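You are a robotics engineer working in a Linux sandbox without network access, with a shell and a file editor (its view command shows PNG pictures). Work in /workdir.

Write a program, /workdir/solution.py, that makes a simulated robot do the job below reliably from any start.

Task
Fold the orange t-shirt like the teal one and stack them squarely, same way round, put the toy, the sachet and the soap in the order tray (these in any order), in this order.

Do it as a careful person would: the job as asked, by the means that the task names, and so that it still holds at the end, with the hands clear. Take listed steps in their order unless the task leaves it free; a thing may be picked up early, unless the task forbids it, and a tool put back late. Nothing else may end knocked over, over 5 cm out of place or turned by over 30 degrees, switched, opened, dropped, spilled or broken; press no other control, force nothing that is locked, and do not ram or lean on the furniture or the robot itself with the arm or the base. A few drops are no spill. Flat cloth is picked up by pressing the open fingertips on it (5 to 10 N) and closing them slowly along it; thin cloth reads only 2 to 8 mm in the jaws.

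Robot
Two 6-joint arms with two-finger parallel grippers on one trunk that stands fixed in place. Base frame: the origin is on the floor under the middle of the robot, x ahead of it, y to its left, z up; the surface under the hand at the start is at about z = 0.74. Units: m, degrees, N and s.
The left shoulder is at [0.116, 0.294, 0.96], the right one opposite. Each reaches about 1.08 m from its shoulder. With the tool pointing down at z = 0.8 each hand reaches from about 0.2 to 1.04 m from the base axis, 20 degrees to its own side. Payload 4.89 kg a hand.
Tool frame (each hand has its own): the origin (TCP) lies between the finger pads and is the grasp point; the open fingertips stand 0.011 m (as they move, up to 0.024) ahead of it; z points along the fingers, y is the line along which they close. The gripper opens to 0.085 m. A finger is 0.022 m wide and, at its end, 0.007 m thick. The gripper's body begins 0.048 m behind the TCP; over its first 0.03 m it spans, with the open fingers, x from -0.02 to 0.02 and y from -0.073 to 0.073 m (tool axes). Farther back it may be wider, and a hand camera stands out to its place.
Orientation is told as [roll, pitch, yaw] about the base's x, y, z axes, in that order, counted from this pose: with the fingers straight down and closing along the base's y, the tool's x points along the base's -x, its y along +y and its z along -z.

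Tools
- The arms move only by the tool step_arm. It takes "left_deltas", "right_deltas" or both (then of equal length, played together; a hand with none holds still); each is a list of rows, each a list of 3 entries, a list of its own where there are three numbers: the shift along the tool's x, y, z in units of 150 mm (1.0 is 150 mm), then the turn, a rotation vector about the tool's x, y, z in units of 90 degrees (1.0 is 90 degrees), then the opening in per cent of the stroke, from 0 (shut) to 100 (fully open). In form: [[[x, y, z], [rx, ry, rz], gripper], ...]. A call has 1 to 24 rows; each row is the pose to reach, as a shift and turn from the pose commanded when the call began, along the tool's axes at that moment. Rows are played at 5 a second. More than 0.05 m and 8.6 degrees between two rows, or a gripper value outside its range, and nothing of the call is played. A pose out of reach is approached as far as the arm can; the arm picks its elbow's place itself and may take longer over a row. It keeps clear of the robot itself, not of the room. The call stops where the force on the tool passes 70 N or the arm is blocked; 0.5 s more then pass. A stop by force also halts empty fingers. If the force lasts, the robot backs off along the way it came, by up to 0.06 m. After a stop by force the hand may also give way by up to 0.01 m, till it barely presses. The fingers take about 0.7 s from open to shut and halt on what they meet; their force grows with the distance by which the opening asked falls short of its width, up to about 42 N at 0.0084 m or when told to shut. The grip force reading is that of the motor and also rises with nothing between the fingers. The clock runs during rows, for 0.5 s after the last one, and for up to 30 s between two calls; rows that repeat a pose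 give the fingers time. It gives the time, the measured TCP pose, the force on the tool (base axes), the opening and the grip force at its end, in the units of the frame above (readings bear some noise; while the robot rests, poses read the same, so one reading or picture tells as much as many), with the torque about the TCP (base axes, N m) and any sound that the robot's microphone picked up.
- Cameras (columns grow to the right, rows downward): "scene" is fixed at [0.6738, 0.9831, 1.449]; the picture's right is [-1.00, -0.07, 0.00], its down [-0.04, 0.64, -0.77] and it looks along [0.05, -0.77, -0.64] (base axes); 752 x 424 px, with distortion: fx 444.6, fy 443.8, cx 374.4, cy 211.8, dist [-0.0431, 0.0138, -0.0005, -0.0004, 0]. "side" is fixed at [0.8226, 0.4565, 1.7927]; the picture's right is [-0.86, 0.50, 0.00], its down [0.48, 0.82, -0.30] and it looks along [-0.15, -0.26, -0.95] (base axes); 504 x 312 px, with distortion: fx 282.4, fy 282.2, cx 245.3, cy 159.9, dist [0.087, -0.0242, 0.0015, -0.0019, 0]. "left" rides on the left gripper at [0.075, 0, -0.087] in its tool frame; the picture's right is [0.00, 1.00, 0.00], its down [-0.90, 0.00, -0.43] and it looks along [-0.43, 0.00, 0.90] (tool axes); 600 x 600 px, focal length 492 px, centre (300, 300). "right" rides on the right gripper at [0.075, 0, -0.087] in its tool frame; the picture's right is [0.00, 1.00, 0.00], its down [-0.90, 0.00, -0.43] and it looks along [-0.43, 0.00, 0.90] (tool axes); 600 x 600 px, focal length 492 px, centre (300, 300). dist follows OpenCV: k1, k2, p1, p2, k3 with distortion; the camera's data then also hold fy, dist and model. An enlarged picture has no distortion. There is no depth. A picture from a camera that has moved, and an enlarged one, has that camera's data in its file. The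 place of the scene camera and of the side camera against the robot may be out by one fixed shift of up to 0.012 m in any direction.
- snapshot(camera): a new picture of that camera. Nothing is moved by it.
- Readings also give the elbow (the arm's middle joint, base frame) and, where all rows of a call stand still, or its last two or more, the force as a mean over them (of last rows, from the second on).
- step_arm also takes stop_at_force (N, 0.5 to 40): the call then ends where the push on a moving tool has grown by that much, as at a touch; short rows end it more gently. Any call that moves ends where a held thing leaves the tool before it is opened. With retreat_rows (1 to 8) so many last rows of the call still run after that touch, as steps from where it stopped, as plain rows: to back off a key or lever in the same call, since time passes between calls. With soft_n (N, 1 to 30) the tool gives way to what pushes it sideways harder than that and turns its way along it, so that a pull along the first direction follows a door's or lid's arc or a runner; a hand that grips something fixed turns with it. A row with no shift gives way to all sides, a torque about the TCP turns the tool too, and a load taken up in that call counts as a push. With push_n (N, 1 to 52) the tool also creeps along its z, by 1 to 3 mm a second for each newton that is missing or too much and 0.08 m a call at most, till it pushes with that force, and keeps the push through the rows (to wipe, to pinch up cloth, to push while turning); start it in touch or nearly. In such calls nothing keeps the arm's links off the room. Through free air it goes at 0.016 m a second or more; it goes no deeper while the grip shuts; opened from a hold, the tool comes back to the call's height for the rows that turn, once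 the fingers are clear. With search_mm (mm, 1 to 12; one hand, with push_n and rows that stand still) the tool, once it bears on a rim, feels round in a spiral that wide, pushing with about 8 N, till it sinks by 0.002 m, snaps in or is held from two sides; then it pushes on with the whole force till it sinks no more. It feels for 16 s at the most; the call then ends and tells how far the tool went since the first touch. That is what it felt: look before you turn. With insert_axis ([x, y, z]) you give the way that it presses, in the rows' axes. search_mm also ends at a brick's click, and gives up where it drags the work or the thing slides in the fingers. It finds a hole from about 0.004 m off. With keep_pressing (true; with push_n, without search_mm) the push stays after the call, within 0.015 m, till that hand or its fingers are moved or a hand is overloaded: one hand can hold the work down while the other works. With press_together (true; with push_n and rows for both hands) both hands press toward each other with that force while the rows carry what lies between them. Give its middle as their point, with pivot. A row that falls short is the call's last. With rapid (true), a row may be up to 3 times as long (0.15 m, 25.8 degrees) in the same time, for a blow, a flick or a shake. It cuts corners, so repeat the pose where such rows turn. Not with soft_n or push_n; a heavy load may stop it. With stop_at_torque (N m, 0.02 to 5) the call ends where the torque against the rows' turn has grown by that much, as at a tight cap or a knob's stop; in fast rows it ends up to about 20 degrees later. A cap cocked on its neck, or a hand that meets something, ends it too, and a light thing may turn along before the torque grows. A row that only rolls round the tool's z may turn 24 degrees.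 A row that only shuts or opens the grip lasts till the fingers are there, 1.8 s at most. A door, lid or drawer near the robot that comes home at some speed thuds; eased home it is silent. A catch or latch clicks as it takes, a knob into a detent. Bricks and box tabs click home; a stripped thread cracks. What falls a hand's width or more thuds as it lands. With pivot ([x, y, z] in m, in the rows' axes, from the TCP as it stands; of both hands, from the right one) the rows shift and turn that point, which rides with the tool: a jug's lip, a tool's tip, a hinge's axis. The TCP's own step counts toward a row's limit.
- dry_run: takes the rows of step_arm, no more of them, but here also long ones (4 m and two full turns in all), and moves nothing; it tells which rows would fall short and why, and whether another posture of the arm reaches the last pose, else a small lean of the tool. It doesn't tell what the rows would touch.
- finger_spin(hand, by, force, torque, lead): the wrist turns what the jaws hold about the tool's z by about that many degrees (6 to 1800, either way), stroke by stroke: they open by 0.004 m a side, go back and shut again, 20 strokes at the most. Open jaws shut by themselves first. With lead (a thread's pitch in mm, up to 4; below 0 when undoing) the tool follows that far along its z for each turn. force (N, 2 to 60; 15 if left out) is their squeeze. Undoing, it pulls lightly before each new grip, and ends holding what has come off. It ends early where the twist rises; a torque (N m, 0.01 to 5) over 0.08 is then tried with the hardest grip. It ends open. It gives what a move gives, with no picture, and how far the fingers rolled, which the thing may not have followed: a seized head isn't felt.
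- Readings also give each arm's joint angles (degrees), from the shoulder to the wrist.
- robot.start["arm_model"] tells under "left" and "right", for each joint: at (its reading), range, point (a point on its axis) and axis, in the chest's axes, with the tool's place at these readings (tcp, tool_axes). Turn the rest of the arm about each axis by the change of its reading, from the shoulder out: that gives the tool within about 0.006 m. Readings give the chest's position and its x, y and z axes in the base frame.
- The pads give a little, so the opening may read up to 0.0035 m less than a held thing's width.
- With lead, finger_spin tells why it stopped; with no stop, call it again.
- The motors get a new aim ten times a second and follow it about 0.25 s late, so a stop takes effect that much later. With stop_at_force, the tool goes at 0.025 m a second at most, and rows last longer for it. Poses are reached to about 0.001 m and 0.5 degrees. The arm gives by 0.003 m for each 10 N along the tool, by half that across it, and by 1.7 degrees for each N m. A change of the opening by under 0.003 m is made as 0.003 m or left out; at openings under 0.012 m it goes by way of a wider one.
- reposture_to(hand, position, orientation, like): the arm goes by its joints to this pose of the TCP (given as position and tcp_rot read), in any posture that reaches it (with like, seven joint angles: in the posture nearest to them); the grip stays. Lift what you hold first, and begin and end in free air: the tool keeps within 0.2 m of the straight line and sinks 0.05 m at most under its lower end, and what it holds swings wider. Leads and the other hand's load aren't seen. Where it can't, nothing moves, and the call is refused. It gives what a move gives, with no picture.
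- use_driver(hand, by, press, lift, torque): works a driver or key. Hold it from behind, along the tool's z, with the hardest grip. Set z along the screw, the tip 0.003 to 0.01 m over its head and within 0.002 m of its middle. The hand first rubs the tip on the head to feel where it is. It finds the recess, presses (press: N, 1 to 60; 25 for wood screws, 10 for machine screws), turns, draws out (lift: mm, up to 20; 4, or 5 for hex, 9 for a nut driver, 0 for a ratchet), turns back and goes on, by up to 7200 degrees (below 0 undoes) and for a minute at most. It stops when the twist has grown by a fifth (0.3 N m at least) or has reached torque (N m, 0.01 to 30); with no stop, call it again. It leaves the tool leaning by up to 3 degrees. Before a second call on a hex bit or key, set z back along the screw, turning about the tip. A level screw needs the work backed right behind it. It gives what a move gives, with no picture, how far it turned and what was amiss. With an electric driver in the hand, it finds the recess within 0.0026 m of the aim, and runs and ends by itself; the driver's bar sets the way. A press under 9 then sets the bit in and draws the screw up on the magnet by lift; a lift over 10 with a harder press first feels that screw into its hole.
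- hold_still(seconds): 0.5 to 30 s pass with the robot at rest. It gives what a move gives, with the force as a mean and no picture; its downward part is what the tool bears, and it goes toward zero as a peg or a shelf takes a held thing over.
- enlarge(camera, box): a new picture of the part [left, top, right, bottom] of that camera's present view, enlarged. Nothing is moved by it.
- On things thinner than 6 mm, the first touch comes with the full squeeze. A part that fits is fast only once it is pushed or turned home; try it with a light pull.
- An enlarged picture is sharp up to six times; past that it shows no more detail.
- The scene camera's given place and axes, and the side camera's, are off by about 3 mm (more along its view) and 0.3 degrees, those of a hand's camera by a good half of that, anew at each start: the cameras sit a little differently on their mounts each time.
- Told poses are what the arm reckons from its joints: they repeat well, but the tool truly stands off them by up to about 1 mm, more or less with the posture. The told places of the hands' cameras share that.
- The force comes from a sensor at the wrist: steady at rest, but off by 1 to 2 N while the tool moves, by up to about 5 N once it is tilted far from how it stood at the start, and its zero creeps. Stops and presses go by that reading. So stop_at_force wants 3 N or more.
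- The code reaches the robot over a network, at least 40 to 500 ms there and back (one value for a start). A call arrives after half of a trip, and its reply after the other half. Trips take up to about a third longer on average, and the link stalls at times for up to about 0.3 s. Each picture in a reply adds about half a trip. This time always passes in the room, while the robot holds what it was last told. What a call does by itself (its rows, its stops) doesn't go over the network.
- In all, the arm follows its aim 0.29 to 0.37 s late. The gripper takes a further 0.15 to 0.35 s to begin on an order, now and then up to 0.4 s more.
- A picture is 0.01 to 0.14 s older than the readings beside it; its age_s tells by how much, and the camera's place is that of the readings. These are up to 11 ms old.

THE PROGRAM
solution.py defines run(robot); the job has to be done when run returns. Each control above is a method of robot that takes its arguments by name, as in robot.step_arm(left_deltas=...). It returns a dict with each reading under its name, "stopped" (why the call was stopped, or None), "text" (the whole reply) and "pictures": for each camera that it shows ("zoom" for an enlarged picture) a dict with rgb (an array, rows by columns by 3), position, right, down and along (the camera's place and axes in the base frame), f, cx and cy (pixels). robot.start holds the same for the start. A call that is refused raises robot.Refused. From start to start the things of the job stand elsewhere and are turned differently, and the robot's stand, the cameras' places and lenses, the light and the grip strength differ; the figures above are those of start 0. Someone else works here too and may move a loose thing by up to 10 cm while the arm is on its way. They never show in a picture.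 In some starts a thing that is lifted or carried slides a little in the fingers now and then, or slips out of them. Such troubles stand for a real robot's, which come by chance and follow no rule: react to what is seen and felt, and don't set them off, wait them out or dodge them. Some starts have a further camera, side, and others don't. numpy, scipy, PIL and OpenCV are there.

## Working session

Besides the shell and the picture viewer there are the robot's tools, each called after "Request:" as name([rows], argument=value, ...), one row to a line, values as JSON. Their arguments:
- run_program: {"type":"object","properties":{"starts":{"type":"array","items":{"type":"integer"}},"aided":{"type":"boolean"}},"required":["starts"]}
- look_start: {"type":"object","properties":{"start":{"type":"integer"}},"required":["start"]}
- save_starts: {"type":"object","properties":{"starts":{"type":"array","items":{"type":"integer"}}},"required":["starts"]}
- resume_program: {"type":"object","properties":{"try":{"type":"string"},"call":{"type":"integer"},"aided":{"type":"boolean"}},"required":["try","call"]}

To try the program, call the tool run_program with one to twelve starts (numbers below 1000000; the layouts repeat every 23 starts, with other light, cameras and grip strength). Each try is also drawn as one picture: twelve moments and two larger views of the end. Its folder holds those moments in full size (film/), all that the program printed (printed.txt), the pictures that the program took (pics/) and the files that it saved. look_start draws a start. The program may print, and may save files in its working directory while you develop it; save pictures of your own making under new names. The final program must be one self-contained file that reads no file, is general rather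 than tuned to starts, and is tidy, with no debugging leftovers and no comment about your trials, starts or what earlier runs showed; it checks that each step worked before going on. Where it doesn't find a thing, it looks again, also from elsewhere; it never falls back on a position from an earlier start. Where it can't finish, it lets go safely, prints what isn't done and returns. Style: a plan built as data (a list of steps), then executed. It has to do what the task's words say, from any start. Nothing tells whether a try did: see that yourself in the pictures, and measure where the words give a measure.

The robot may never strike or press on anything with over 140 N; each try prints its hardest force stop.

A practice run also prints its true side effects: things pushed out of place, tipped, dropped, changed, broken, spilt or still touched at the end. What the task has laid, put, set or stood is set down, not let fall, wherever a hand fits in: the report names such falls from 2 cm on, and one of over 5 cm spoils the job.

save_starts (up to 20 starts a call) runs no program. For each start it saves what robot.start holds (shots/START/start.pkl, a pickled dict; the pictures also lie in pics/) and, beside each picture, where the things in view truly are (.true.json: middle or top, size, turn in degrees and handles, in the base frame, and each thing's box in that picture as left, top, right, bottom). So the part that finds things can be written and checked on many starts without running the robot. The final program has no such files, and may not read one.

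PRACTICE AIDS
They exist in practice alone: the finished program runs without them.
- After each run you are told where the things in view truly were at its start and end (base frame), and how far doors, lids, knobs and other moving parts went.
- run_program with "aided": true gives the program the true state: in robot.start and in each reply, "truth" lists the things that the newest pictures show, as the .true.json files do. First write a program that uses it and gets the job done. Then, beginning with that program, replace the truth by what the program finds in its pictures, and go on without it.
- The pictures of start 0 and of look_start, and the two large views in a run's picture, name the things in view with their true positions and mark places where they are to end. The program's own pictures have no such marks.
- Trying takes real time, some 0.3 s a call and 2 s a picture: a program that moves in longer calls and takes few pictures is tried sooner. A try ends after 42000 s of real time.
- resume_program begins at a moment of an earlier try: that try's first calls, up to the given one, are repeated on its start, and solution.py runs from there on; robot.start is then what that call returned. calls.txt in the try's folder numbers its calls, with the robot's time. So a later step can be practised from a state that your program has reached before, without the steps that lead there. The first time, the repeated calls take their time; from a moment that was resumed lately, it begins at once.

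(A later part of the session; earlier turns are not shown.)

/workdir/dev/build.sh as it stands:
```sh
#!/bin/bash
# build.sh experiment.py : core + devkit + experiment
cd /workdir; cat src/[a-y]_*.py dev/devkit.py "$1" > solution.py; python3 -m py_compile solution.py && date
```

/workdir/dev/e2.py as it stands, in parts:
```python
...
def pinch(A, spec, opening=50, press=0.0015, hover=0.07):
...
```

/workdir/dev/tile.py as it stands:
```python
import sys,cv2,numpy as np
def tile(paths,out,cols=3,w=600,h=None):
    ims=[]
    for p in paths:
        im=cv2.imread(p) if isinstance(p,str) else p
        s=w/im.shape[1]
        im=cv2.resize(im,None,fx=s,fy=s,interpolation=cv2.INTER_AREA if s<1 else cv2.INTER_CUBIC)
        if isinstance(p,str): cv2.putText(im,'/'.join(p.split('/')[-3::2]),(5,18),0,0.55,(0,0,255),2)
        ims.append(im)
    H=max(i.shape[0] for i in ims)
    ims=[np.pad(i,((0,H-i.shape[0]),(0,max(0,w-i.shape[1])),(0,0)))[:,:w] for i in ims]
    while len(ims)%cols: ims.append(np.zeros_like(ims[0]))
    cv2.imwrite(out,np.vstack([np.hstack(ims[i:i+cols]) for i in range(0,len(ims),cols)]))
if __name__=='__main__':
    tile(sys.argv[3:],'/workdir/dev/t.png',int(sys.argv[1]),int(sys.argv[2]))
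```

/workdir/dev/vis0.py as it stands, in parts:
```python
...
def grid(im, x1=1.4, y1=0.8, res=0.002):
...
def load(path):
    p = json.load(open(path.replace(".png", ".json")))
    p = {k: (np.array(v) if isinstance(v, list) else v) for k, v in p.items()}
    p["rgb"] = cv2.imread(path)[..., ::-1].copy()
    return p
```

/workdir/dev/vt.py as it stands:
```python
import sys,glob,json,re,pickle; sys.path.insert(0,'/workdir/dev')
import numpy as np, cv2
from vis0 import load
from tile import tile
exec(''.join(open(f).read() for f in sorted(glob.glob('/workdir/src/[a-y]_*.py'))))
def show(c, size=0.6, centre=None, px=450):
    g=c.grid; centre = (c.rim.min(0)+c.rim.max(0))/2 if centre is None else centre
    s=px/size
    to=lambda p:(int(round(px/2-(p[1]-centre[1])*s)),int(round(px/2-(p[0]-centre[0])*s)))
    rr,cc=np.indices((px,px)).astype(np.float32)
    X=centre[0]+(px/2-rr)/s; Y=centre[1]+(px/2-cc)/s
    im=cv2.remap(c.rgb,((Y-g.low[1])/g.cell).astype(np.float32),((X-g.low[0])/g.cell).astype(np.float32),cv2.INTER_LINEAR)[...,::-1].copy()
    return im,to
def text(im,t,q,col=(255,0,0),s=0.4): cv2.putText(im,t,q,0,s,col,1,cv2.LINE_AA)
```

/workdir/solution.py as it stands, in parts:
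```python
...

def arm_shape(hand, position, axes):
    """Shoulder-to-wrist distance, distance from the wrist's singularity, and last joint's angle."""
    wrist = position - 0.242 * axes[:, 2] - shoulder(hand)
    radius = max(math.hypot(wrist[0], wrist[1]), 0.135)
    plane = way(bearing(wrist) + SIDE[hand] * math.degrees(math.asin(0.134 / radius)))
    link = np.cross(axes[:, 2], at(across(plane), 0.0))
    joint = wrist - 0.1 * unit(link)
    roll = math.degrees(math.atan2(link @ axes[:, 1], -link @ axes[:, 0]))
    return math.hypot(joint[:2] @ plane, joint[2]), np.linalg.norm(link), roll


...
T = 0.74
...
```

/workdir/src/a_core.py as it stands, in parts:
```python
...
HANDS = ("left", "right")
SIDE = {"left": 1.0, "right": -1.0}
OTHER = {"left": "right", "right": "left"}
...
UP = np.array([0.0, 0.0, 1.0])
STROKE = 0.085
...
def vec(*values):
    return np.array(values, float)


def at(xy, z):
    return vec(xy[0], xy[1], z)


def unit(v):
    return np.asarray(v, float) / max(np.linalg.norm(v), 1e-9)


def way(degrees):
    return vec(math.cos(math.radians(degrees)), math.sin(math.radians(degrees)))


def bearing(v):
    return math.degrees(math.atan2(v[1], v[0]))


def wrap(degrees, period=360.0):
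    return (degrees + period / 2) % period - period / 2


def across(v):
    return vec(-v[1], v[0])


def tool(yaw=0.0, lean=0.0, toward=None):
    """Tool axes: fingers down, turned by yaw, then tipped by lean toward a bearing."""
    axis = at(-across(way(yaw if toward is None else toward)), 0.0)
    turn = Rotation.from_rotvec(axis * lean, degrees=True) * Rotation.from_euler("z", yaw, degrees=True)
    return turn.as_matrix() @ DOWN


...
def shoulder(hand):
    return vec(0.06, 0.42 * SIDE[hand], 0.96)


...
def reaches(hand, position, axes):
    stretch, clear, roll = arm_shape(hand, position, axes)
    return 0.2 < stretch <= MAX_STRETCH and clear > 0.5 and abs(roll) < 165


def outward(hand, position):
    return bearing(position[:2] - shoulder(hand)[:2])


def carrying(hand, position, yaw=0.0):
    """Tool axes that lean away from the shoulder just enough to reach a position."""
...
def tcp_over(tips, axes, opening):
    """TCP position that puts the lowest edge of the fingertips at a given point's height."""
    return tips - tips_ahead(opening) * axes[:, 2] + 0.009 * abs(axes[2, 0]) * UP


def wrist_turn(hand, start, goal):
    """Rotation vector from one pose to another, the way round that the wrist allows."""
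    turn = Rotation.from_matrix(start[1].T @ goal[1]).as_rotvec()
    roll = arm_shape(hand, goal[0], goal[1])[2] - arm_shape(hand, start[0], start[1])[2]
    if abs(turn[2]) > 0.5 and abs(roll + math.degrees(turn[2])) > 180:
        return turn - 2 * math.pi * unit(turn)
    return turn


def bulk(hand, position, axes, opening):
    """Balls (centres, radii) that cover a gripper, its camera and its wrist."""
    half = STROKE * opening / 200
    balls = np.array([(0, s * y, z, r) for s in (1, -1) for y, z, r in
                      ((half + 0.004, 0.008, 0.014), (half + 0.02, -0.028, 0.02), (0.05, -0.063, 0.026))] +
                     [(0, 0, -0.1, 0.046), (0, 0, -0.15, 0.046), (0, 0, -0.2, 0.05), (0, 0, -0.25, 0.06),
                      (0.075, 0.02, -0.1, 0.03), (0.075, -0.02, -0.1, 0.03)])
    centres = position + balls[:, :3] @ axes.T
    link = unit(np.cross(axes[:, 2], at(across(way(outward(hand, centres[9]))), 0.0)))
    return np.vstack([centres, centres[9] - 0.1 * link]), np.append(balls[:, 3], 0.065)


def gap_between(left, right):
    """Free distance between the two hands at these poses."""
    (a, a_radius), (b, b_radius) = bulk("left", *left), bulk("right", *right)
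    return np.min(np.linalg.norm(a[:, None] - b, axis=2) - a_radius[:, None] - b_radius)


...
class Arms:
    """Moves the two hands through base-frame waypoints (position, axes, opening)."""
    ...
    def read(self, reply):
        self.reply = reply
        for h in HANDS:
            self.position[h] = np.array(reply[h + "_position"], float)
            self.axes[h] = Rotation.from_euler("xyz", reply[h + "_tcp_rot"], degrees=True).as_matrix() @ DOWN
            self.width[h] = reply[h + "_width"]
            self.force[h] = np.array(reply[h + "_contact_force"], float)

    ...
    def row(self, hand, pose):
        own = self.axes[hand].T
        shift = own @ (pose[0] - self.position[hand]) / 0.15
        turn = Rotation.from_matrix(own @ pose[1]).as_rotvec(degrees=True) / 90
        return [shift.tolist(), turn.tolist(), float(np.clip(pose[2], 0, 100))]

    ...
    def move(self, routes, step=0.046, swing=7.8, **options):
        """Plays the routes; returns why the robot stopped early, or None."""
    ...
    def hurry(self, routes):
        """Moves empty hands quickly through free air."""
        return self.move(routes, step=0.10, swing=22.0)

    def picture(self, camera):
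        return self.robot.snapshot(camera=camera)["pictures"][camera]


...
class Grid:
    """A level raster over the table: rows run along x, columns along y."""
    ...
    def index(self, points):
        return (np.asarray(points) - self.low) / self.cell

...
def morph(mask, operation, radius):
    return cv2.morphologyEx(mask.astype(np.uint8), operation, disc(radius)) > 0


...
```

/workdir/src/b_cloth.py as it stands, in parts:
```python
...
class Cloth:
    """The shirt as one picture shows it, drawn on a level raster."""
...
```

```bash
cd /workdir; python3 - <<'E'
s=open('src/a_core.py').read()
s=s.replace("abs(roll + math.degrees(turn[2])) > 180","abs(roll - math.degrees(turn[2])) > 180")
old=s[s.index("def bulk("):s.index("def gap_between")]
new='''def bulk(hand, position, axes, opening):
    """Balls (centres, radii) that cover a gripper, its camera and the wrist behind it."""
    half = STROKE * opening / 200
    balls = np.array([(0, s * y, z, r) for s in (1, -1) for y, z, r in
                      ((half + 0.004, 0.008, 0.014), (half + 0.02, -0.028, 0.02), (0.05, -0.063, 0.026))] +
                     [(0.075, y, -0.1, 0.03) for y in (0.02, -0.02)] +
                     [(0, 0, -back, 0.045) for back in (0.1, 0.15, 0.2, 0.25)])
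    centres = position + balls[:, :3] @ axes.T
    sideways = at(across(way(outward(hand, centres[-1]) + 9 * SIDE[hand])), 0.0)
    joint = centres[-1] - 0.1 * unit(np.cross(axes[:, 2], sideways))
    wrist = [joint + SIDE[hand] * shift * sideways for shift in (-0.02, 0.06, 0.13)]
    return np.vstack([centres, wrist]), np.append(balls[:, 3], [0.047] * 3)


'''
s=s.replace(old,new)
open('src/a_core.py','w').write(s)
E
cat >> src/b_cloth.py <<'E'

    def print_area(self):
        """Area of the picture on the shirt's front that shows."""
        holes = morph(self.mask & ~self.plain, cv2.MORPH_OPEN, 0.002 / self.grid.cell)
        return holes.sum() * self.grid.cell ** 2

    def overhang(self, a, b):
        """How far the cloth reaches past the line through two points, on its lesser side."""
        beyond = (self.rim - a) @ across(unit(b - a))
        return max(0.0, min(beyond.max(), -beyond.min()))

    def stretch(self, a, b):
        """The part of the outline from one tip to another that keeps nearer to their line."""
        count = len(self.rim)
        parts = [self.rim[(a.index + s * np.arange(s * (b.index - a.index) % count + 1)) % count] for s in (1, -1)]
        return min(parts, key=len)

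    def is_flank(self, cuff, hem):
        """Whether the outline runs from a cuff's upper corner along cuff and side seam to the hem's corner."""
        span = np.linalg.norm(hem.point - cuff.point)
        if not 0.29 < span < 0.43 or self.overhang(cuff.point, hem.point) > 0.03:
            return False
        along = unit(hem.point - cuff.point)
        inward = across(along) * np.sign((self.rim.mean(0) - cuff.point) @ across(along))
        run, depth = ((self.stretch(cuff, hem) - cuff.point) @ axis for axis in (along, inward))
        if len(run) * self.STEP > 1.45 * span or depth.max() > 0.11:
            return False
        sleeve, armpit = (run > 0.03) & (run < 0.065), (run > 0.06) & (run < 0.17)
        body = run > span - 0.08
        return depth[armpit].max() > max(depth[sleeve].min() + 0.025, depth[body].max() + 0.012, 0.035)
E
cat > src/c_hands.py <<'E'


# ---------------------------------------------------------------- two hands on the cloth

TABLE = 0.74
HOVER = 0.07


class Pinch:
    """Where and how one hand takes the cloth: at a corner, so far in, with the jaws so far open."""

    def __init__(self, point, out, inset, opening):
        self.point, self.out, self.inset, self.opening = point, out, inset, opening
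        self.yaw, self.axes = None, None

    def spot(self):
        return self.point - self.inset * self.out

    def pose(self, rise=0.0):
        tcp = tcp_over(at(self.spot(), TABLE + 0.0015), self.axes, self.opening)
        return tcp + rise * UP, self.axes, self.opening


def pinch_options(hand, pinch, turn):
    """(cost, yaw, axes) of the ways to take a corner that is then turned by so many degrees."""
    tips = at(pinch.spot(), TABLE)
    ahead = outward(hand, tips)
    options = []
    for skew in (0, 15, -15, 30, -30, 45, -45):
        for flip in (0, 180):
            yaw = ahead + wrap(bearing(pinch.out) + flip + skew - ahead)
            sense = 1.0 if abs(yaw - ahead) < 90 else -1.0
            for lean in np.arange(0.0, 41.0, 5.0):
                axes = tool(yaw, sense * lean)
                if all(reaches(hand, tips - 0.024 * axes[:, 2] + rise * UP, axes) for rise in (0.0, HOVER)):
                    twist = max(abs(yaw - ahead), abs(yaw + turn - ahead))
                    options.append(((skew / 30) ** 2 + (lean / 20) ** 2 + (twist / 150) ** 4, yaw, axes))
    return sorted(options, key=lambda option: option[0])[:24]


def plan_pinches(pinches, turns=None):
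    """Gives both pinches tool axes that the arms reach without meeting; returns the cost, or None."""
    options = {h: pinch_options(h, pinches[h], turns[h] if turns else 0.0) for h in HANDS}
    for left, right in sorted(((a, b) for a in options["left"] for b in options["right"]),
                              key=lambda pair: pair[0][0] + pair[1][0]):
        for h, option in zip(HANDS, (left, right)):
            _, pinches[h].yaw, pinches[h].axes = option
        if gap_between(pinches["left"].pose(), pinches["right"].pose()) > 0.025:
            return left[0] + right[0]
    return None


def holding(places, yaws):
    """Waypoints for both hands at these TCP places, leaning as far as reach and clearance ask."""
    yaws = {h: outward(h, places[h]) + np.clip(yaws[h] - outward(h, places[h]), -145, 145) for h in HANDS}
    near = min(HANDS, key=lambda h: np.linalg.norm(places[h] - shoulder(h)) - np.linalg.norm(places[h] - shoulder(OTHER[h]))
               + 10 * places[h][0])
    axes = {h: carrying(h, places[h], yaws[h]) for h in HANDS}
    for lean in np.arange(5.0, 46.0, 5.0):
        if gap_between(*((places[h], axes[h], 0.0) for h in HANDS)) > 0.025:
            break
        leaning = tool(yaws[near], lean, outward(near, places[near]))
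        if reaches(near, places[near], leaning):
            axes[near] = leaning
    return {h: (places[h], axes[h]) for h in HANDS}


def routes_of(*stations):
    return {h: [station[h] for station in stations] for h in HANDS}
E
cat > dev/devkit.py <<'E'


# development helpers: logging wrapper round the robot
import time, os, re, pickle, traceback
START = int(re.search(r'start(\d+)', os.getcwd()).group(1)) if 'start' in os.getcwd() else -1
EDGES = {0: .42, 1: .57, 2: .22, 3: .52, 4: .37, 5: .27, 6: .47, 7: .37, 8: .37, 9: .42, 10: .47, 11: .42}
def log(*a):
    with open('log.txt', 'a') as f:
        print(*[np.round(x, 3) if isinstance(x, (np.ndarray, float, np.floating)) else x for x in a], file=f)
class Logged:
    def __init__(self, robot):
        self._r = robot; self.start = robot.start; self.Refused = robot.Refused; self.n = 0; self.t0 = time.time(); self.truth = robot.start.get('truth'); self.t = 0
    def __getattr__(self, name):
        f = getattr(self._r, name)
        def call(**k):
            t0 = time.time(); r = f(**k); self.n += 1
            self.t = r.get('t', self.t)
            if r.get('truth'): self.truth = r['truth']
            if name == 'step_arm':
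                rows = len(k.get('left_deltas') or k.get('right_deltas'))
                s = ' | '.join(f"{h[0]} {np.round(r[h+'_position'],3).tolist()} {[round(x) for x in r[h+'_tcp_rot']]} F{r[h+'_contact_force']} w{r[h+'_width']} g{r[h+'_grasp_force']}" for h in ('left', 'right') if h + '_deltas' in k)
                extra = [l for l in r['text'].split('\n') if l.strip() and not re.match(r'(t:|left_|right_|chest|left joints|right joints)', l)]
                log(f"[{self.n}] {rows}r t={r['t']} real={time.time()-t0:.0f} {s} {'STOP ' + r['stopped'][:90] if r['stopped'] else ''} {extra if extra and not r['stopped'] else ''}".replace(', ', ','))
            elif name in ('snapshot', 'enlarge'):
                log(f"[{self.n}] {name} {k.get('camera')} t={r.get('t')} real={time.time()-t0:.0f}")
            elif name != 'dry_run':
                log(f"[{self.n}] {name} real={time.time()-t0:.0f} {r['text'][:300]}")
            return r
        return call
    def thing(self, name='orange t-shirt'):
        for t in self.truth or []:
            if t['name'] == name: return t
    def say(self):
        t = self.thing()
        if t: log('   TRUTH', t['own_corners'], 'neck', t['neck'], 'open', t['lies_open'], 'top', t['top_z'])
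E
cat > dev/e3.py <<'E'
WORK = Grid((0.15, -0.8), (1.3, 0.3), 0.001)
FIRST = [(0.010, 32), (0.014, 36), (0.007, 28)][START % 3]
LATER = [(0.018, 48), (0.014, 38)][(START // 3) % 2]
HALF, CUFF, HEM, SEAM = 0.1075, 0.26, 0.175, 0.35

class Job:
    def __init__(self, robot):
        self.R = Logged(robot); self.arms = Arms(self.R); self.edge = EDGES[START % 23]
        self.near = max(self.edge + 0.04, 0.42); self.last = []

    def look(self):
        A = self.arms
        p = vec(self.near + 0.07, -0.2, 1.33)
        up = {h: [(A.position[h] + 0.08 * UP,)] if A.position[h][2] < 0.9 else [] for h in HANDS}
        A.hurry({'right': up['right'] + [(p, carrying('right', p), 100)], 'left': up['left'] + [(vec(self.near + 0.05, 0.25, 1.05), tool(), 100)]})
        c = Cloth(A.picture('right'), WORK, TABLE + 0.003); self.R.say()
        log('area', c.area, 'print', c.print_area() * 1e4)
        return c

    def take(self, pinches):
        A = self.arms
        A.hurry({h: [pinches[h].pose(HOVER + 0.06), pinches[h].pose(HOVER)] for h in HANDS})
        for h, p in pinches.items():
            c = Cloth(A.picture(h), Grid(p.point - 0.06, p.point + 0.06, 0.0005), TABLE + 0.003)
            tips = [t for t in (c.tips() if c.rim is not None else []) if np.linalg.norm(t.point - p.point) < 0.018 and t.out @ p.out > 0.6]
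            if tips:
                t = min(tips, key=lambda t: np.linalg.norm(t.point - p.point)); log('refine', h, t.point - p.point, t.angle); p.point = t.point
            else:
                log('refine', h, 'none')
        A.move({h: [pinches[h].pose(0.035), pinches[h].pose(0.008), pinches[h].pose(), (None, None, 0.0)] for h in HANDS})
        return all(A.width[h] > 0.001 for h in HANDS)

    def held(self):
        return all(self.arms.width[h] > 0.001 for h in HANDS)

    def release(self, outs):
        A = self.arms
        A.move({h: [(None, None, 45)] for h in HANDS})
        self.last = [A.position[h][:2].copy() for h in HANDS]

    def dump(self):
        A = self.arms
        hs = [h for h in HANDS if A.width[h] > 0.001]
        log('dump', hs)
        if len(hs) != 1:
            A.move({h: [(at(A.position[h], max(0.78, min(A.position[h][2], 0.79))), A.axes[h]), (None, None, 60)] for h in HANDS}); return
        h = hs[0]; o = OTHER[h]
        a = vec(self.near + 0.08, -0.18, 1.15); b = vec(self.near + 0.38, -0.18, 0.78)
        park = vec(self.near + 0.05, 0.3 if o == 'left' else -0.65, 1.1)
        A.move({o: [(A.position[o] + 0.05 * UP, None, 100), (park, tool())], h: [(A.position[h] + 0.05 * UP,), (a, carrying(h, a)), (b, carrying(h, b)), (None, None, 60)]}, swing=15)
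        self.last = []

    def choose(self, c, size):
        tips = [t for t in c.tips() if t.point[0] > self.edge + 0.005]
        log('tips', [(np.round(t.point, 3).tolist(), round(t.angle), round(float(t.quality), 2)) for t in tips])
        pairs = []
        for a in tips:
            for b in tips:
                d = np.linalg.norm(a.point - b.point)
                if a is b or d < 0.14 or abs(wrap(bearing(a.point - b.point) - 90)) > 115: continue
                cuff = 'left' if c.is_flank(a, b) else 'right' if c.is_flank(b, a) else None
                again = sum(any(np.linalg.norm(t.point - q) < 0.06 for q in self.last) for t in (a, b))
                score = a.quality + b.quality + 2.5 * min(d, 0.33) - 3 * c.overhang(a.point, b.point) - (0, 0.1, 1.0)[again]
                score += (min(a.quality, b.quality) > 0.3) * bool(cuff) * 1.0 - 0.3 * abs(wrap(bearing(a.point - b.point) - 90)) / 90 - 0.5 * (a.point[0] + b.point[0]) / 2
                pairs.append((score, a, b, cuff))
        for score, a, b, cuff in sorted(pairs, key=lambda p: -p[0]):
            pinches = {'left': Pinch(a.point, a.out, *size), 'right': Pinch(b.point, b.out, *size)}
            spin = wrap(90 - bearing(a.point - b.point))
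            turns = {h: wrap(90 * SIDE[h] - bearing(pinches[h].out)) for h in HANDS}
            if plan_pinches(pinches, turns) is not None:
                log('pair', a.point, b.point, 'score', score, 'cuff', cuff, 'yaws', [round(p.yaw) for p in pinches.values()])
                return pinches, turns, cuff
        return None, None, None

    def spread(self, pinches, turns, cuff):
        A = self.arms
        d = np.linalg.norm(pinches['left'].spot() - pinches['right'].spot())
        depth = 0.5 if cuff else 0.42
        yaws = {h: pinches[h].yaw + turns[h] for h in HANDS}
        def bar(x, z, d):
            return holding({h: vec(x, 0.03 - 0.21 + SIDE[h] * d / 2, z) for h in HANDS}, yaws)
        x1 = min(self.near + depth + 0.02, 1.02); x0 = max(x1 - depth - 0.04, self.edge)
        z0 = TABLE + depth
        if A.move(routes_of({h: (A.position[h] + 0.08 * UP,) for h in HANDS}, bar(x0, z0, d - 0.01)), swing=14) or not self.held():
            return self.dump()
        if not cuff:
            why = A.move(routes_of(bar(x0, z0, 0.6)), stop_at_force=3.5)
            d = np.linalg.norm(A.position['left'] - A.position['right']) - 0.015
            log('taut', d)
            if not self.held(): return self.dump()
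        A.picture('scene'); self.R.say()
        if A.move(routes_of(bar(x0 + 0.01, z0, d), bar((x0 + x1) / 2, TABLE + depth / 2 + 0.02, d), bar(x1, TABLE + 0.035, d))) or not self.held():
            return self.dump()
        self.release(None)

    def drape(self, pinches, cuff):
        A = self.arms; hem = OTHER[cuff]
        U, H = pinches[cuff].spot(), pinches[hem].spot()
        dU, dH = CUFF - HALF - 0.8 * pinches[cuff].inset, HEM - HALF - 0.7 * pinches[hem].inset
        span = np.linalg.norm(U - H); seam = math.sqrt(span ** 2 - (dU - dH) ** 2)
        tilt = math.degrees(math.atan2(dU - dH, seam))
        a = way(SIDE[cuff] * (90 - tilt)); n = way(-SIDE[cuff] * tilt)
        spin = wrap(90 * SIDE[cuff] - bearing(U - H))
        nearH = vec(self.near + 0.01, -0.13 - SIDE[cuff] * 0.17 - (0.04 if cuff == 'right' else 0))
        fold = nearH + (dH + 2 * HALF) * n
        yaws = {h: pinches[h].yaw + spin for h in HANDS}
        def station(s, z, phi):
            p = at(fold + s * n, TABLE + z)
            q = p + at(seam * a + (dU - dH) * math.cos(math.radians(phi)) * n, (dU - dH) * math.sin(math.radians(phi)))
            return holding({hem: p, cuff: q}, yaws)
        if A.move(routes_of({h: (A.position[h] + 0.08 * UP,) for h in HANDS}, station(-0.33, 0.45, 110)), swing=14) or not self.held():
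            return self.dump()
        A.picture('scene'); self.R.say()
        if A.move(routes_of(station(-0.15, 0.29, 90), station(dH - 0.05, 0.125, 75))) or not self.held():
            return self.dump()
        A.picture('scene'); self.R.say()
        A.move(routes_of(station(-0.01, 0.06, 125), station(-dH, 0.035, 178)), step=0.03)
        self.release(None)
        log('drape fold', fold, 'a', a)
        return fold, a, n

def dry_tests(R, A):
    rng = np.random.default_rng(START)
    for k in range(25):
        c = vec(rng.uniform(0.55, 0.8), rng.uniform(-0.25, 0.2)); b = rng.uniform(-20, 200); d = rng.uniform(0.13, 0.24)
        P = {h: (at(c + SIDE[h] * d / 2 * way(b), 0.95), tool(rng.uniform(-90, 90)), 40.0) for h in HANDS}
        if not all(reaches(h, *P[h][:2]) for h in HANDS): continue
        r = R.dry_run(left_deltas=[A.row('left', P['left'])], right_deltas=[A.row('right', P['right'])])
        log('DRY', round(gap_between(P['left'], P['right']), 3), round(b), round(d, 3), r['text'][:260].replace('\n', ' '))

def run(robot):
    J = Job(robot); A = J.arms
    try:
        if START in (0, 4, 8): dry_tests(J.R, A)
        s = J.R.thing(); c = np.array(s['centre'][:2])
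        A.hurry({'right': [(at(c - vec(0.02, 0), 1.05), tool(), 100)], 'left': [(vec(0.55, 0.42, 1.05),)]})
        c = Cloth(A.picture('right'), WORK, TABLE + 0.003)
        for k in range(3):
            pinches, turns, cuff = J.choose(c, LATER if k else FIRST)
            if not pinches: break
            front = c.print_area() > 5e-4
            if cuff and front and k == 2:
                plan_pinches(pinches)
            if not J.take(pinches):
                J.dump()
            elif cuff and front and k == 2:
                J.drape(pinches, cuff)
            else:
                J.spread(pinches, turns, cuff)
            c = J.look()
            print(k, cuff, front, 'area', round(c.area, 3), 'open', J.R.thing()['lies_open'])
    except Exception:
        log(traceback.format_exc()); print('EXC')
E
cat > dev/t2.py <<'E'
exec(open('/workdir/dev/vt.py').read())
import time
G=Grid((0.2,-0.75),(1.2,0.3),0.001)
for s,n in [(0,2),(1,2),(2,2),(5,2),(6,2),(1,13),(3,11),(5,13),(7,14)]:
    t0=time.time()
    c=Cloth(load(f'runs/004_start{s}/pics/{n:03d}_right.png'),G,0.743)
    tips=c.tips()
    print(s,n,round(c.area,3),[(np.round(a.point,2).tolist(),np.round(b.point,2).tolist()) for a in tips for b in tips if a is not b and c.is_flank(a,b)],round(time.time()-t0,2))
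E
python3 dev/t2.py; bash dev/build.sh dev/e3.py
```

```text
0 2 0.035 [] 0.52
1 2 0.036 [] 0.52
2 2 0.035 [] 0.44
5 2 0.035 [] 0.5
6 2 0.035 [] 0.55
1 13 0.108 [([0.71, -0.07], [0.8, -0.43])] 0.51
3 11 0.076 [] 0.39
5 13 0.073 [([0.52, -0.15], [0.7, -0.43])] 0.54
7 14 0.074 [([0.56, -0.14], [0.75, -0.43])] 0.64
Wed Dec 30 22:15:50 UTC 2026
```

```bash
cd /workdir; cat > dev/mock.py <<'E'
"""kinematic stand-in for the robot; pictures come from a callback"""
import sys,os,pickle,json,glob,numpy as np
from scipy.spatial.transform import Rotation as Ro
sys.path.insert(0,'/workdir/dev'); from vis0 import load
DOWN=np.diag([-1.,1,-1])
class Mock:
    class Refused(Exception): pass
    def __init__(s,start,pic,ns):
        s.start=pickle.load(open(f'/workdir/shots/{start}/start.pkl','rb')); s.pic=pic; s.ns=ns
        th={}
        for f in glob.glob(f'/workdir/shots/{start}/pics/*.true.json'):
            for t in json.load(open(f))['things']: th[t['name']]=t
        s.start['truth']=list(th.values()); s.t=0
        s.p={h:np.array(s.start[h+'_position']) for h in('left','right')}
        s.a={h:Ro.from_euler('xyz',s.start[h+'_tcp_rot'],degrees=True).as_matrix()@DOWN for h in s.p}
        s.o={h:100 for h in s.p}
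    def reply(s,**k):
        r=dict(stopped=None,text='',t=round(s.t,1),pictures={},truth=s.start['truth']); r.update(k)
        for h in s.p:
            r[h+'_position']=s.p[h].round(4).tolist(); r[h+'_tcp_rot']=Ro.from_matrix(s.a[h]@DOWN).as_euler('xyz',degrees=True).tolist()
            r[h+'_width']=max(0.004,round(s.o[h]*0.00085,4)); r[h+'_contact_force']=[0,0,0]; r[h+'_grasp_force']=0
        return r
    def dry_run(s,**k): return s.reply()
    def hold_still(s,seconds): s.t+=seconds; return s.reply()
    def step_arm(s,left_deltas=None,right_deltas=None,rapid=False,stop_at_force=None,**k):
        D={h:d for h,d in(('left',left_deltas),('right',right_deltas)) if d}
        n=len(list(D.values())[0]); assert 1<=n<=24 and all(len(d)==n for d in D.values())
        p0={h:s.p[h].copy() for h in D}; a0={h:s.a[h].copy() for h in D}; warn=[]; stopped=None
        for i in range(n):
            for h,d in D.items():
                p=p0[h]+a0[h]@np.array(d[i][0])*0.15; a=a0[h]@Ro.from_rotvec(np.array(d[i][1])*90,degrees=True).as_matrix()
                m=3 if rapid else 1
                assert np.linalg.norm(p-s.p[h])<=0.05*m and np.degrees(Ro.from_matrix(s.a[h].T@a).magnitude())<=8.6*m,('row too long',h,i)
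                s.p[h],s.a[h],s.o[h]=p,a,d[i][2]
                st,cl,ro=s.ns['arm_shape'](h,p,a)
                if st>0.815 or st<0.2 or abs(ro)>172 or cl<0.3: warn.append(f'REACH {h} row {i} {st:.3f} {cl:.2f} {ro:.0f}')
            g=s.ns['gap_between'](*[(s.p[h],s.a[h],s.o[h]) for h in('left','right')])
            if g<0.01: warn.append(f'GAP row {i} {g:.3f}')
            if stop_at_force and len(D)==2 and np.linalg.norm(s.p['left']-s.p['right'])>0.46: stopped='force'; break
        s.t+=0.2*n+0.8
        return s.reply(text='\n'.join(warn[:3]),stopped=stopped)
    def snapshot(s,camera):
        s.t+=0.3
        return s.reply(pictures={camera:s.pic(s,camera)})
def setup(start):
    d=f'/tmp/mock/000_start{start}'; os.makedirs(d,exist_ok=True); os.chdir(d)
    if os.path.exists('log.txt'): os.remove('log.txt')
    ns={}; exec(compile(open('/workdir/solution.py').read(),'solution.py','exec'),ns); return ns
E
cat > dev/m3.py <<'E'
import sys; sys.path.insert(0,'/workdir/dev')
from mock import *
for st in map(int,sys.argv[1:]):
    ns=setup(st)
    def pic(m,cam):
        if m.p['right'][2]>1.3:
            p=load('/workdir/runs/004_start1/pics/013_right.png'); p['position'][0]+=max(ns['EDGES'][st]+.04,.42)-0.7
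            p['rgb'][380:400,250:280]=255
            return p
        return load(f'/workdir/runs/004_start{st}/pics/002_right.png')
    ns['run'](Mock(st,pic,ns))
    L=[l for l in open('log.txt') if not l.startswith(('DRY','   TR'))]
    print(''.join(l[:260].rstrip()+'\n' for l in L) if len(sys.argv)==2 else ''.join(l for l in L if 'REACH' in l or 'GAP' in l or 'pair' in l or 'Error' in l))
E
python3 dev/m3.py 1; python3 dev/m3.py 0 2 3 5 6 11
```

```text
0 None False area 0.108 open 0.19
1 left False area 0.108 open 0.19
2 left False area 0.108 open 0.19
[1] 2r t=1.2 real=0 l [0.55,0.42,1.05] [0,0,0] F[0,0,0] w0.085 g0 | r [0.75,-0.067,1.05] [0,0,0] F[0,0,0] w0.085 g0
[2] snapshot right t=1.5 real=0
tips [([0.682, -0.154], 122, 0.05), ([0.872, -0.045], 126, 0.11), ([0.865, 0.054], 71, 0.47), ([0.751, 0.067], 118, 0.26), ([0.706, 0.036], 104, 0.66), ([0.681, -0.06], 103, 0.62)]
pair [0.865 0.054] [ 0.681 -0.06 ] score 0.826 cuff None yaws [-120, -27]
[3] 7r t=3.7 real=0 l [0.858,0.042,0.835] [0,0,-120] F[0,0,0] w0.0306 g0 | r [0.694,-0.066,0.835] [0,0,-27] F[0,0,0] w0.0306 g0
[4] snapshot left t=4.0 real=0
refine left [-0.002  0.002] 69.886
[5] snapshot right t=4.3 real=0
refine right [-0.001  0.   ] 100.415
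[6] 4r t=5.9 real=0 l [0.856,0.043,0.765] [0,0,-120] F[0,0,0] w0.004 g0 | r [0.693,-0.066,0.765] [0,0,-27] F[0,0,0] w0.004 g0
[7] 12r t=9.1 real=0 l [0.57,-0.087,1.16] [0,0,-90] F[0,0,0] w0.004 g0 | r [0.57,-0.273,1.16] [0,0,90] F[0,0,0] w0.004 g0
[8] 5r t=10.9 real=0 l [0.57,0.079,1.16] [0,0,-90] F[0,0,0] w0.004 g0 | r [0.57,-0.439,1.16] [0,0,90] F[0,0,0] w0.004 g0 STOP force
taut 0.502
[9] snapshot scene t=11.2 real=0
[10] 15r t=15.0 real=0 l [1.02,0.071,0.775] [31,-11,-93] F[0,0,0] w0.004 g0 | r [1.02,-0.431,0.775] [-12,0,90] F[0,0,0] w0.004 g0
[11] 1r t=16.0 real=0 l [1.02,0.071,0.775] [31,-11,-93] F[0,0,0] w0.0382 g0 | r [1.02,-0.431,0.775] [-12,0,90] F[0,0,0] w0.0382 g0
[12] 8r t=18.4 real=0 l [0.66,0.25,1.05] [0,0,0] F[0,0,0] w0.085 g0 | r [0.68,-0.2,1.33] [2,-5,0] F[0,0,0] w0.085 g0
[13] snapshot right t=18.7 real=0
area 0.108 print 0.0
tips [([0.65, -0.145], 109, 0.58), ([0.714, -0.426], 80, 0.88), ([0.877, -0.448], 118, 0.26), ([0.941, 0.015], 50, 0.82), ([0.856, 0.024], 112, 0.35), ([0.624, -0.074], 105, 0.61)]
pair [ 0.624 -0.074] [ 0.714 -0.426] score 2.904 cuff left yaws [-11, 67]
[14] 6r t=20.7 real=0 l [0.641,-0.077,0.834] [0,0,-11] F[0,0,0] w0.0408 g0 | r [0.721,-0.409,0.834] [0,0,67] F[0,0,0] w0.0408 g0
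[15] snapshot left t=21.0 real=0
refine left none
[16] snapshot right t=21.3 real=0
refine right none
[17] 4r t=22.9 real=0 l [0.641,-0.077,0.764] [0,0,-11] F[0,0,0] w0.004 g0 | r [0.721,-0.409,0.764] [0,0,67] F[0,0,0] w0.004 g0
[18] 12r t=26.1 real=0 l [0.57,-0.014,1.24] [0,0,-90] F[0,0,0] w0.004 g0 | r [0.57,-0.346,1.24] [0,0,90] F[0,0,0] w0.004 g0
[19] snapshot scene t=26.4 real=0
[20] 16r t=30.4 real=0 l [1.02,-0.009,0.775] [45,-18,-97] F[0,0,0] w0.004 g0 | r [1.02,-0.351,0.775] [-15,-1,90] F[0,0,0] w0.004 g0
[21] 1r t=31.4 real=0 l [1.02,-0.009,0.775] [45,-18,-97] F[0,0,0] w0.0382 g0 | r [1.02,-0.351,0.775] [-15,-1,90] F[0,0,0] w0.0382 g0
[22] 8r t=33.8 real=0 l [0.66,0.25,1.05] [0,0,0] F[0,0,0] w0.085 g0 | r [0.68,-0.2,1.33] [2,-5,0] F[0,0,0] w0.085 g0
[23] snapshot right t=34.1 real=0
area 0.108 print 0.0
tips [([0.65, -0.145], 109, 0.58), ([0.714, -0.426], 80, 0.88), ([0.877, -0.448], 118, 0.26), ([0.941, 0.015], 50, 0.82), ([0.856, 0.024], 112, 0.35), ([0.624, -0.074], 105, 0.61)]
pair [ 0.624 -0.074] [ 0.714 -0.426] score 2.904 cuff left yaws [-11, 67]
[24] 6r t=36.1 real=0 l [0.641,-0.077,0.834] [0,0,-11] F[0,0,0] w0.0408 g0 | r [0.721,-0.409,0.834] [0,0,67] F[0,0,0] w0.0408 g0
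[25] snapshot left t=36.4 real=0
refine left none
[26] snapshot right t=36.7 real=0
refine right none
[27] 4r t=38.3 real=0 l [0.641,-0.077,0.764] [0,0,-11] F[0,0,0] w0.004 g0 | r [0.721,-0.409,0.764] [0,0,67] F[0,0,0] w0.004 g0
[28] 12r t=41.5 real=0 l [0.57,-0.014,1.24] [0,0,-90] F[0,0,0] w0.004 g0 | r [0.57,-0.346,1.24] [0,0,90] F[0,0,0] w0.004 g0
[29] snapshot scene t=41.8 real=0
[30] 16r t=45.8 real=0 l [1.02,-0.009,0.775] [45,-18,-97] F[0,0,0] w0.004 g0 | r [1.02,-0.351,0.775] [-15,-1,90] F[0,0,0] w0.004 g0
[31] 1r t=46.8 real=0 l [1.02,-0.009,0.775] [45,-18,-97] F[0,0,0] w0.0382 g0 | r [1.02,-0.351,0.775] [-15,-1,90] F[0,0,0] w0.0382 g0
[32] 8r t=49.2 real=0 l [0.66,0.25,1.05] [0,0,0] F[0,0,0] w0.085 g0 | r [0.68,-0.2,1.33] [2,-5,0] F[0,0,0] w0.085 g0
[33] snapshot right t=49.5 real=0
area 0.108 print 0.0

0 None False area 0.108 open 0.19
1 left False area 0.108 open 0.19
2 left False area 0.108 open 0.19
pair [0.724 0.12 ] [0.521 0.047] score 1.285 cuff None yaws [-130, -39]
pair [ 0.474 -0.074] [ 0.564 -0.426] score 2.979 cuff left yaws [-11, 67]
pair [ 0.474 -0.074] [ 0.564 -0.426] score 2.979 cuff left yaws [-11, 67]

0 None False area 0.108 open 0.19
1 left False area 0.108 open 0.19
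2 left False area 0.108 open 0.19
pair [ 0.602 -0.002] [ 0.39  -0.047] score 1.012 cuff None yaws [-136, -47]
pair [ 0.434 -0.074] [ 0.524 -0.426] score 2.999 cuff left yaws [-11, 67]
pair [ 0.434 -0.074] [ 0.524 -0.426] score 2.999 cuff left yaws [-11, 67]

0 None False area 0.108 open 0.19
1 left False area 0.108 open 0.19
2 left False area 0.108 open 0.19
pair [0.885 0.057] [ 0.717 -0.08 ] score 1.214 cuff None yaws [-113, -23]
pair [ 0.574 -0.074] [ 0.664 -0.426] score 2.929 cuff left yaws [-11, 67]
pair [ 0.574 -0.074] [ 0.664 -0.426] score 2.929 cuff left yaws [-11, 67]

0 None False area 0.108 open 0.19
1 left False area 0.108 open 0.19
2 left False area 0.108 open 0.19
pair [0.54  0.003] [ 0.691 -0.044] score 1.036 cuff None yaws [-43, 37]
[7] 13r t=8.9 real=0 l [0.4,-0.111,1.16] [0,0,-90] F[0,0,0] w0.004 g0 | r [0.4,-0.249,1.16] [32,15,-86] F[0,0,0] w0.004 g0  ['GAP row 6 0.008','GAP row 7 0.006','GAP row 8 0.007']
pair [ 0.434 -0.074] [ 0.524 -0.426] score 2.999 cuff left yaws [-11, 67]
pair [ 0.434 -0.074] [ 0.524 -0.426] score 2.999 cuff left yaws [-11, 67]

0 None False area 0.108 open 0.19
1 left False area 0.108 open 0.19
2 left False area 0.108 open 0.19
pair [0.782 0.169] [0.645 0.095] score 1.319 cuff None yaws [-97, 1]
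pair [ 0.524 -0.074] [ 0.614 -0.426] score 2.954 cuff left yaws [-11, 67]
pair [ 0.524 -0.074] [ 0.614 -0.426] score 2.954 cuff left yaws [-11, 67]

0 None False area 0.108 open 0.19
1 left False area 0.108 open 0.19
2 left False area 0.108 open 0.19
pair [0.651 0.121] [0.801 0.084] score 0.837 cuff None yaws [-40, 41]
[7] 15r t=9.3 real=0 l [0.44,-0.113,1.16] [0,0,-90] F[0,0,0] w0.004 g0 | r [0.44,-0.247,1.16] [37,15,-85] F[0,0,0] w0.004 g0  ['GAP row 6 0.009','GAP row 7 0.007','GAP row 8 0.007']
pair [ 0.474 -0.074] [ 0.564 -0.426] score 2.979 cuff left yaws [-11, 67]
pair [ 0.474 -0.074] [ 0.564 -0.426] score 2.979 cuff left yaws [-11, 67]
```

```bash
cd /workdir; python3 - <<'E'
s=open('dev/e3.py').read()
old=s[s.index("                score = a.quality + b.quality"):s.index("                pairs.append(")]
new='''                score = sum(min(t.quality, 0.45) / 0.45 for t in (a, b)) + 5 * min(d, 0.3) - 40 * c.area * c.overhang(a.point, b.point) - (0, 0.1, 1.0)[again]
                score += (min(a.quality, b.quality) > 0.3) * bool(cuff) * 1.0 - 0.15 * abs(wrap(bearing(a.point - b.point) - 90)) / 90 - 0.5 * (a.point[0] + b.point[0]) / 2
'''
s=s.replace(old,new)
s=s.replace("x1 = min(self.near + depth + 0.02, 1.02)","x1 = min(self.near + depth + 0.02, 1.0)")
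s=s.replace("0.03 - 0.21 + SIDE[h] * d / 2","(-0.14 if cuff else -0.2) + SIDE[h] * d / 2")
s=s.replace("bar(x0, z0, d - 0.01))","bar(x0, z0, max(d - 0.01, 0.2)))")
open('dev/e3.py','w').write(s)
E
bash dev/build.sh dev/e3.py; python3 dev/m3.py 0 1 2 3 4 5 6 7 8 9 10 11 | grep -v "cuff left\|area\|^$"
cat > dev/m3b.py <<'E'
import sys; sys.path.insert(0,'/workdir/dev')
from mock import *
for st in (1,2):
    ns=setup(st); ns['Cloth'].print_area=lambda s:1e-3
    def pic(m,cam):
        if m.p['right'][2]>1.3:
            p=load('/workdir/runs/004_start1/pics/013_right.png'); p['position'][0]+=max(ns['EDGES'][st]+.04,.42)-0.7
            return p
        return load(f'/workdir/runs/004_start{st}/pics/002_right.png')
    ns['run'](Mock(st,pic,ns))
    print(''.join(l[:230].rstrip()+'\n' for l in open('log.txt').readlines()[-13:]))
E
python3 dev/m3b.py
```

```text
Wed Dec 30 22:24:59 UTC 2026
pair [0.724 0.12 ] [0.521 0.047] score 2.547 cuff None yaws [-130, -39]
pair [0.865 0.054] [ 0.681 -0.06 ] score 2.495 cuff None yaws [-120, -27]
pair [ 0.602 -0.002] [ 0.39  -0.047] score 2.603 cuff None yaws [-136, -47]
pair [0.885 0.057] [ 0.717 -0.08 ] score 2.494 cuff None yaws [-113, -23]
pair [ 0.763 -0.037] [ 0.557 -0.109] score 2.538 cuff None yaws [-131, -41]
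pair [ 0.691 -0.044] [ 0.477 -0.077] score 2.55 cuff None yaws [-143, -50]
pair [0.782 0.169] [ 0.657 -0.005] score 2.552 cuff None yaws [-97, -7]
pair [ 0.651 -0.022] [ 0.488 -0.162] score 2.612 cuff None yaws [-108, -22]
pair [0.742 0.087] [ 0.556 -0.024] score 2.561 cuff None yaws [-119, -30]
pair [0.807 0.053] [ 0.624 -0.058] score 2.519 cuff None yaws [-122, -29]
pair [0.864 0.066] [0.657 0.005] score 2.475 cuff None yaws [-135, -43]
pair [0.801 0.084] [0.594 0.04 ] score 2.486 cuff None yaws [-139, -49]
0 None True area 0.108 open 0.19
1 left True area 0.108 open 0.19
2 left True area 0.108 open 0.19
[28] 12r t=41.1 real=0 l [0.615,0.043,1.268] [0,0,-24] F[0,0,0] w0.004 g0 | r [0.562,-0.285,1.19] [0,0,54] F[0,0,0] w0.004 g0
[29] snapshot scene t=41.4 real=0
   TRUTH [[0.684, -0.07, 0.742], [0.769, -0.1, 0.754], [0.744, 0.032, 0.741], [0.757, -0.14, 0.741]] neck [0.833, 0.023, 0.743] open 0.19 top 0.824
[30] 12r t=44.6 real=0 l [0.988,-0.051,0.945] [-3,-42,-23] F[0,0,0] w0.004 g0 | r [0.886,-0.367,0.865] [0,0,54] F[0,0,0] w0.004 g0
[31] snapshot scene t=44.9 real=0
   TRUTH [[0.684, -0.07, 0.742], [0.769, -0.1, 0.754], [0.744, 0.032, 0.741], [0.757, -0.14, 0.741]] neck [0.833, 0.023, 0.743] open 0.19 top 0.824
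[32] 9r t=47.5 real=0 l [0.829,-0.011,0.778] [0,0,-24] F[0,0,0] w0.004 g0 | r [0.828,-0.352,0.775] [0,0,54] F[0,0,0] w0.004 g0
[33] 1r t=48.5 real=0 l [0.829,-0.011,0.778] [0,0,-24] F[0,0,0] w0.0382 g0 | r [0.828,-0.352,0.775] [0,0,54] F[0,0,0] w0.0382 g0
drape fold [ 0.882 -0.366] a [0.244 0.97 ]
[34] 7r t=50.7 real=0 l [0.66,0.25,1.05] [0,0,0] F[0,0,0] w0.085 g0 | r [0.68,-0.2,1.33] [2,-5,0] F[0,0,0] w0.085 g0
[35] snapshot right t=51.0 real=0
   TRUTH [[0.684, -0.07, 0.742], [0.769, -0.1, 0.754], [0.744, 0.032, 0.741], [0.757, -0.14, 0.741]] neck [0.833, 0.023, 0.743] open 0.19 top 0.824
area 0.108 print 10.0

0 None True area 0.108 open 0.19
1 left True area 0.108 open 0.19
2 left True area 0.108 open 0.19
[28] 12r t=41.9 real=0 l [0.425,0.043,1.268] [0,0,-24] F[0,0,0] w0.004 g0 | r [0.372,-0.285,1.19] [0,0,54] F[0,0,0] w0.004 g0
[29] snapshot scene t=42.2 real=0
   TRUTH [[0.386, -0.056, 0.742], [0.456, -0.113, 0.754], [0.478, 0.02, 0.741], [0.43, -0.147, 0.741]] neck [0.558, -0.02, 0.743] open 0.19 top 0.824
[30] 12r t=45.4 real=0 l [0.798,-0.051,0.945] [0,0,-24] F[0,0,0] w0.004 g0 | r [0.696,-0.367,0.865] [0,0,54] F[0,0,0] w0.004 g0
[31] snapshot scene t=45.7 real=0
   TRUTH [[0.386, -0.056, 0.742], [0.456, -0.113, 0.754], [0.478, 0.02, 0.741], [0.43, -0.147, 0.741]] neck [0.558, -0.02, 0.743] open 0.19 top 0.824
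[32] 9r t=48.3 real=0 l [0.638,-0.011,0.778] [0,0,-24] F[0,0,0] w0.004 g0 | r [0.638,-0.352,0.775] [0,0,54] F[0,0,0] w0.004 g0
[33] 1r t=49.3 real=0 l [0.638,-0.011,0.778] [0,0,-24] F[0,0,0] w0.0382 g0 | r [0.638,-0.352,0.775] [0,0,54] F[0,0,0] w0.0382 g0
drape fold [ 0.692 -0.366] a [0.244 0.97 ]
[34] 7r t=51.5 real=0 l [0.47,0.25,1.05] [0,0,0] F[0,0,0] w0.085 g0 | r [0.49,-0.2,1.33] [0,0,0] F[0,0,0] w0.085 g0
[35] snapshot right t=51.8 real=0
   TRUTH [[0.386, -0.056, 0.742], [0.456, -0.113, 0.754], [0.478, 0.02, 0.741], [0.43, -0.147, 0.741]] neck [0.558, -0.02, 0.743] open 0.19 top 0.824
area 0.108 print 10.0
```

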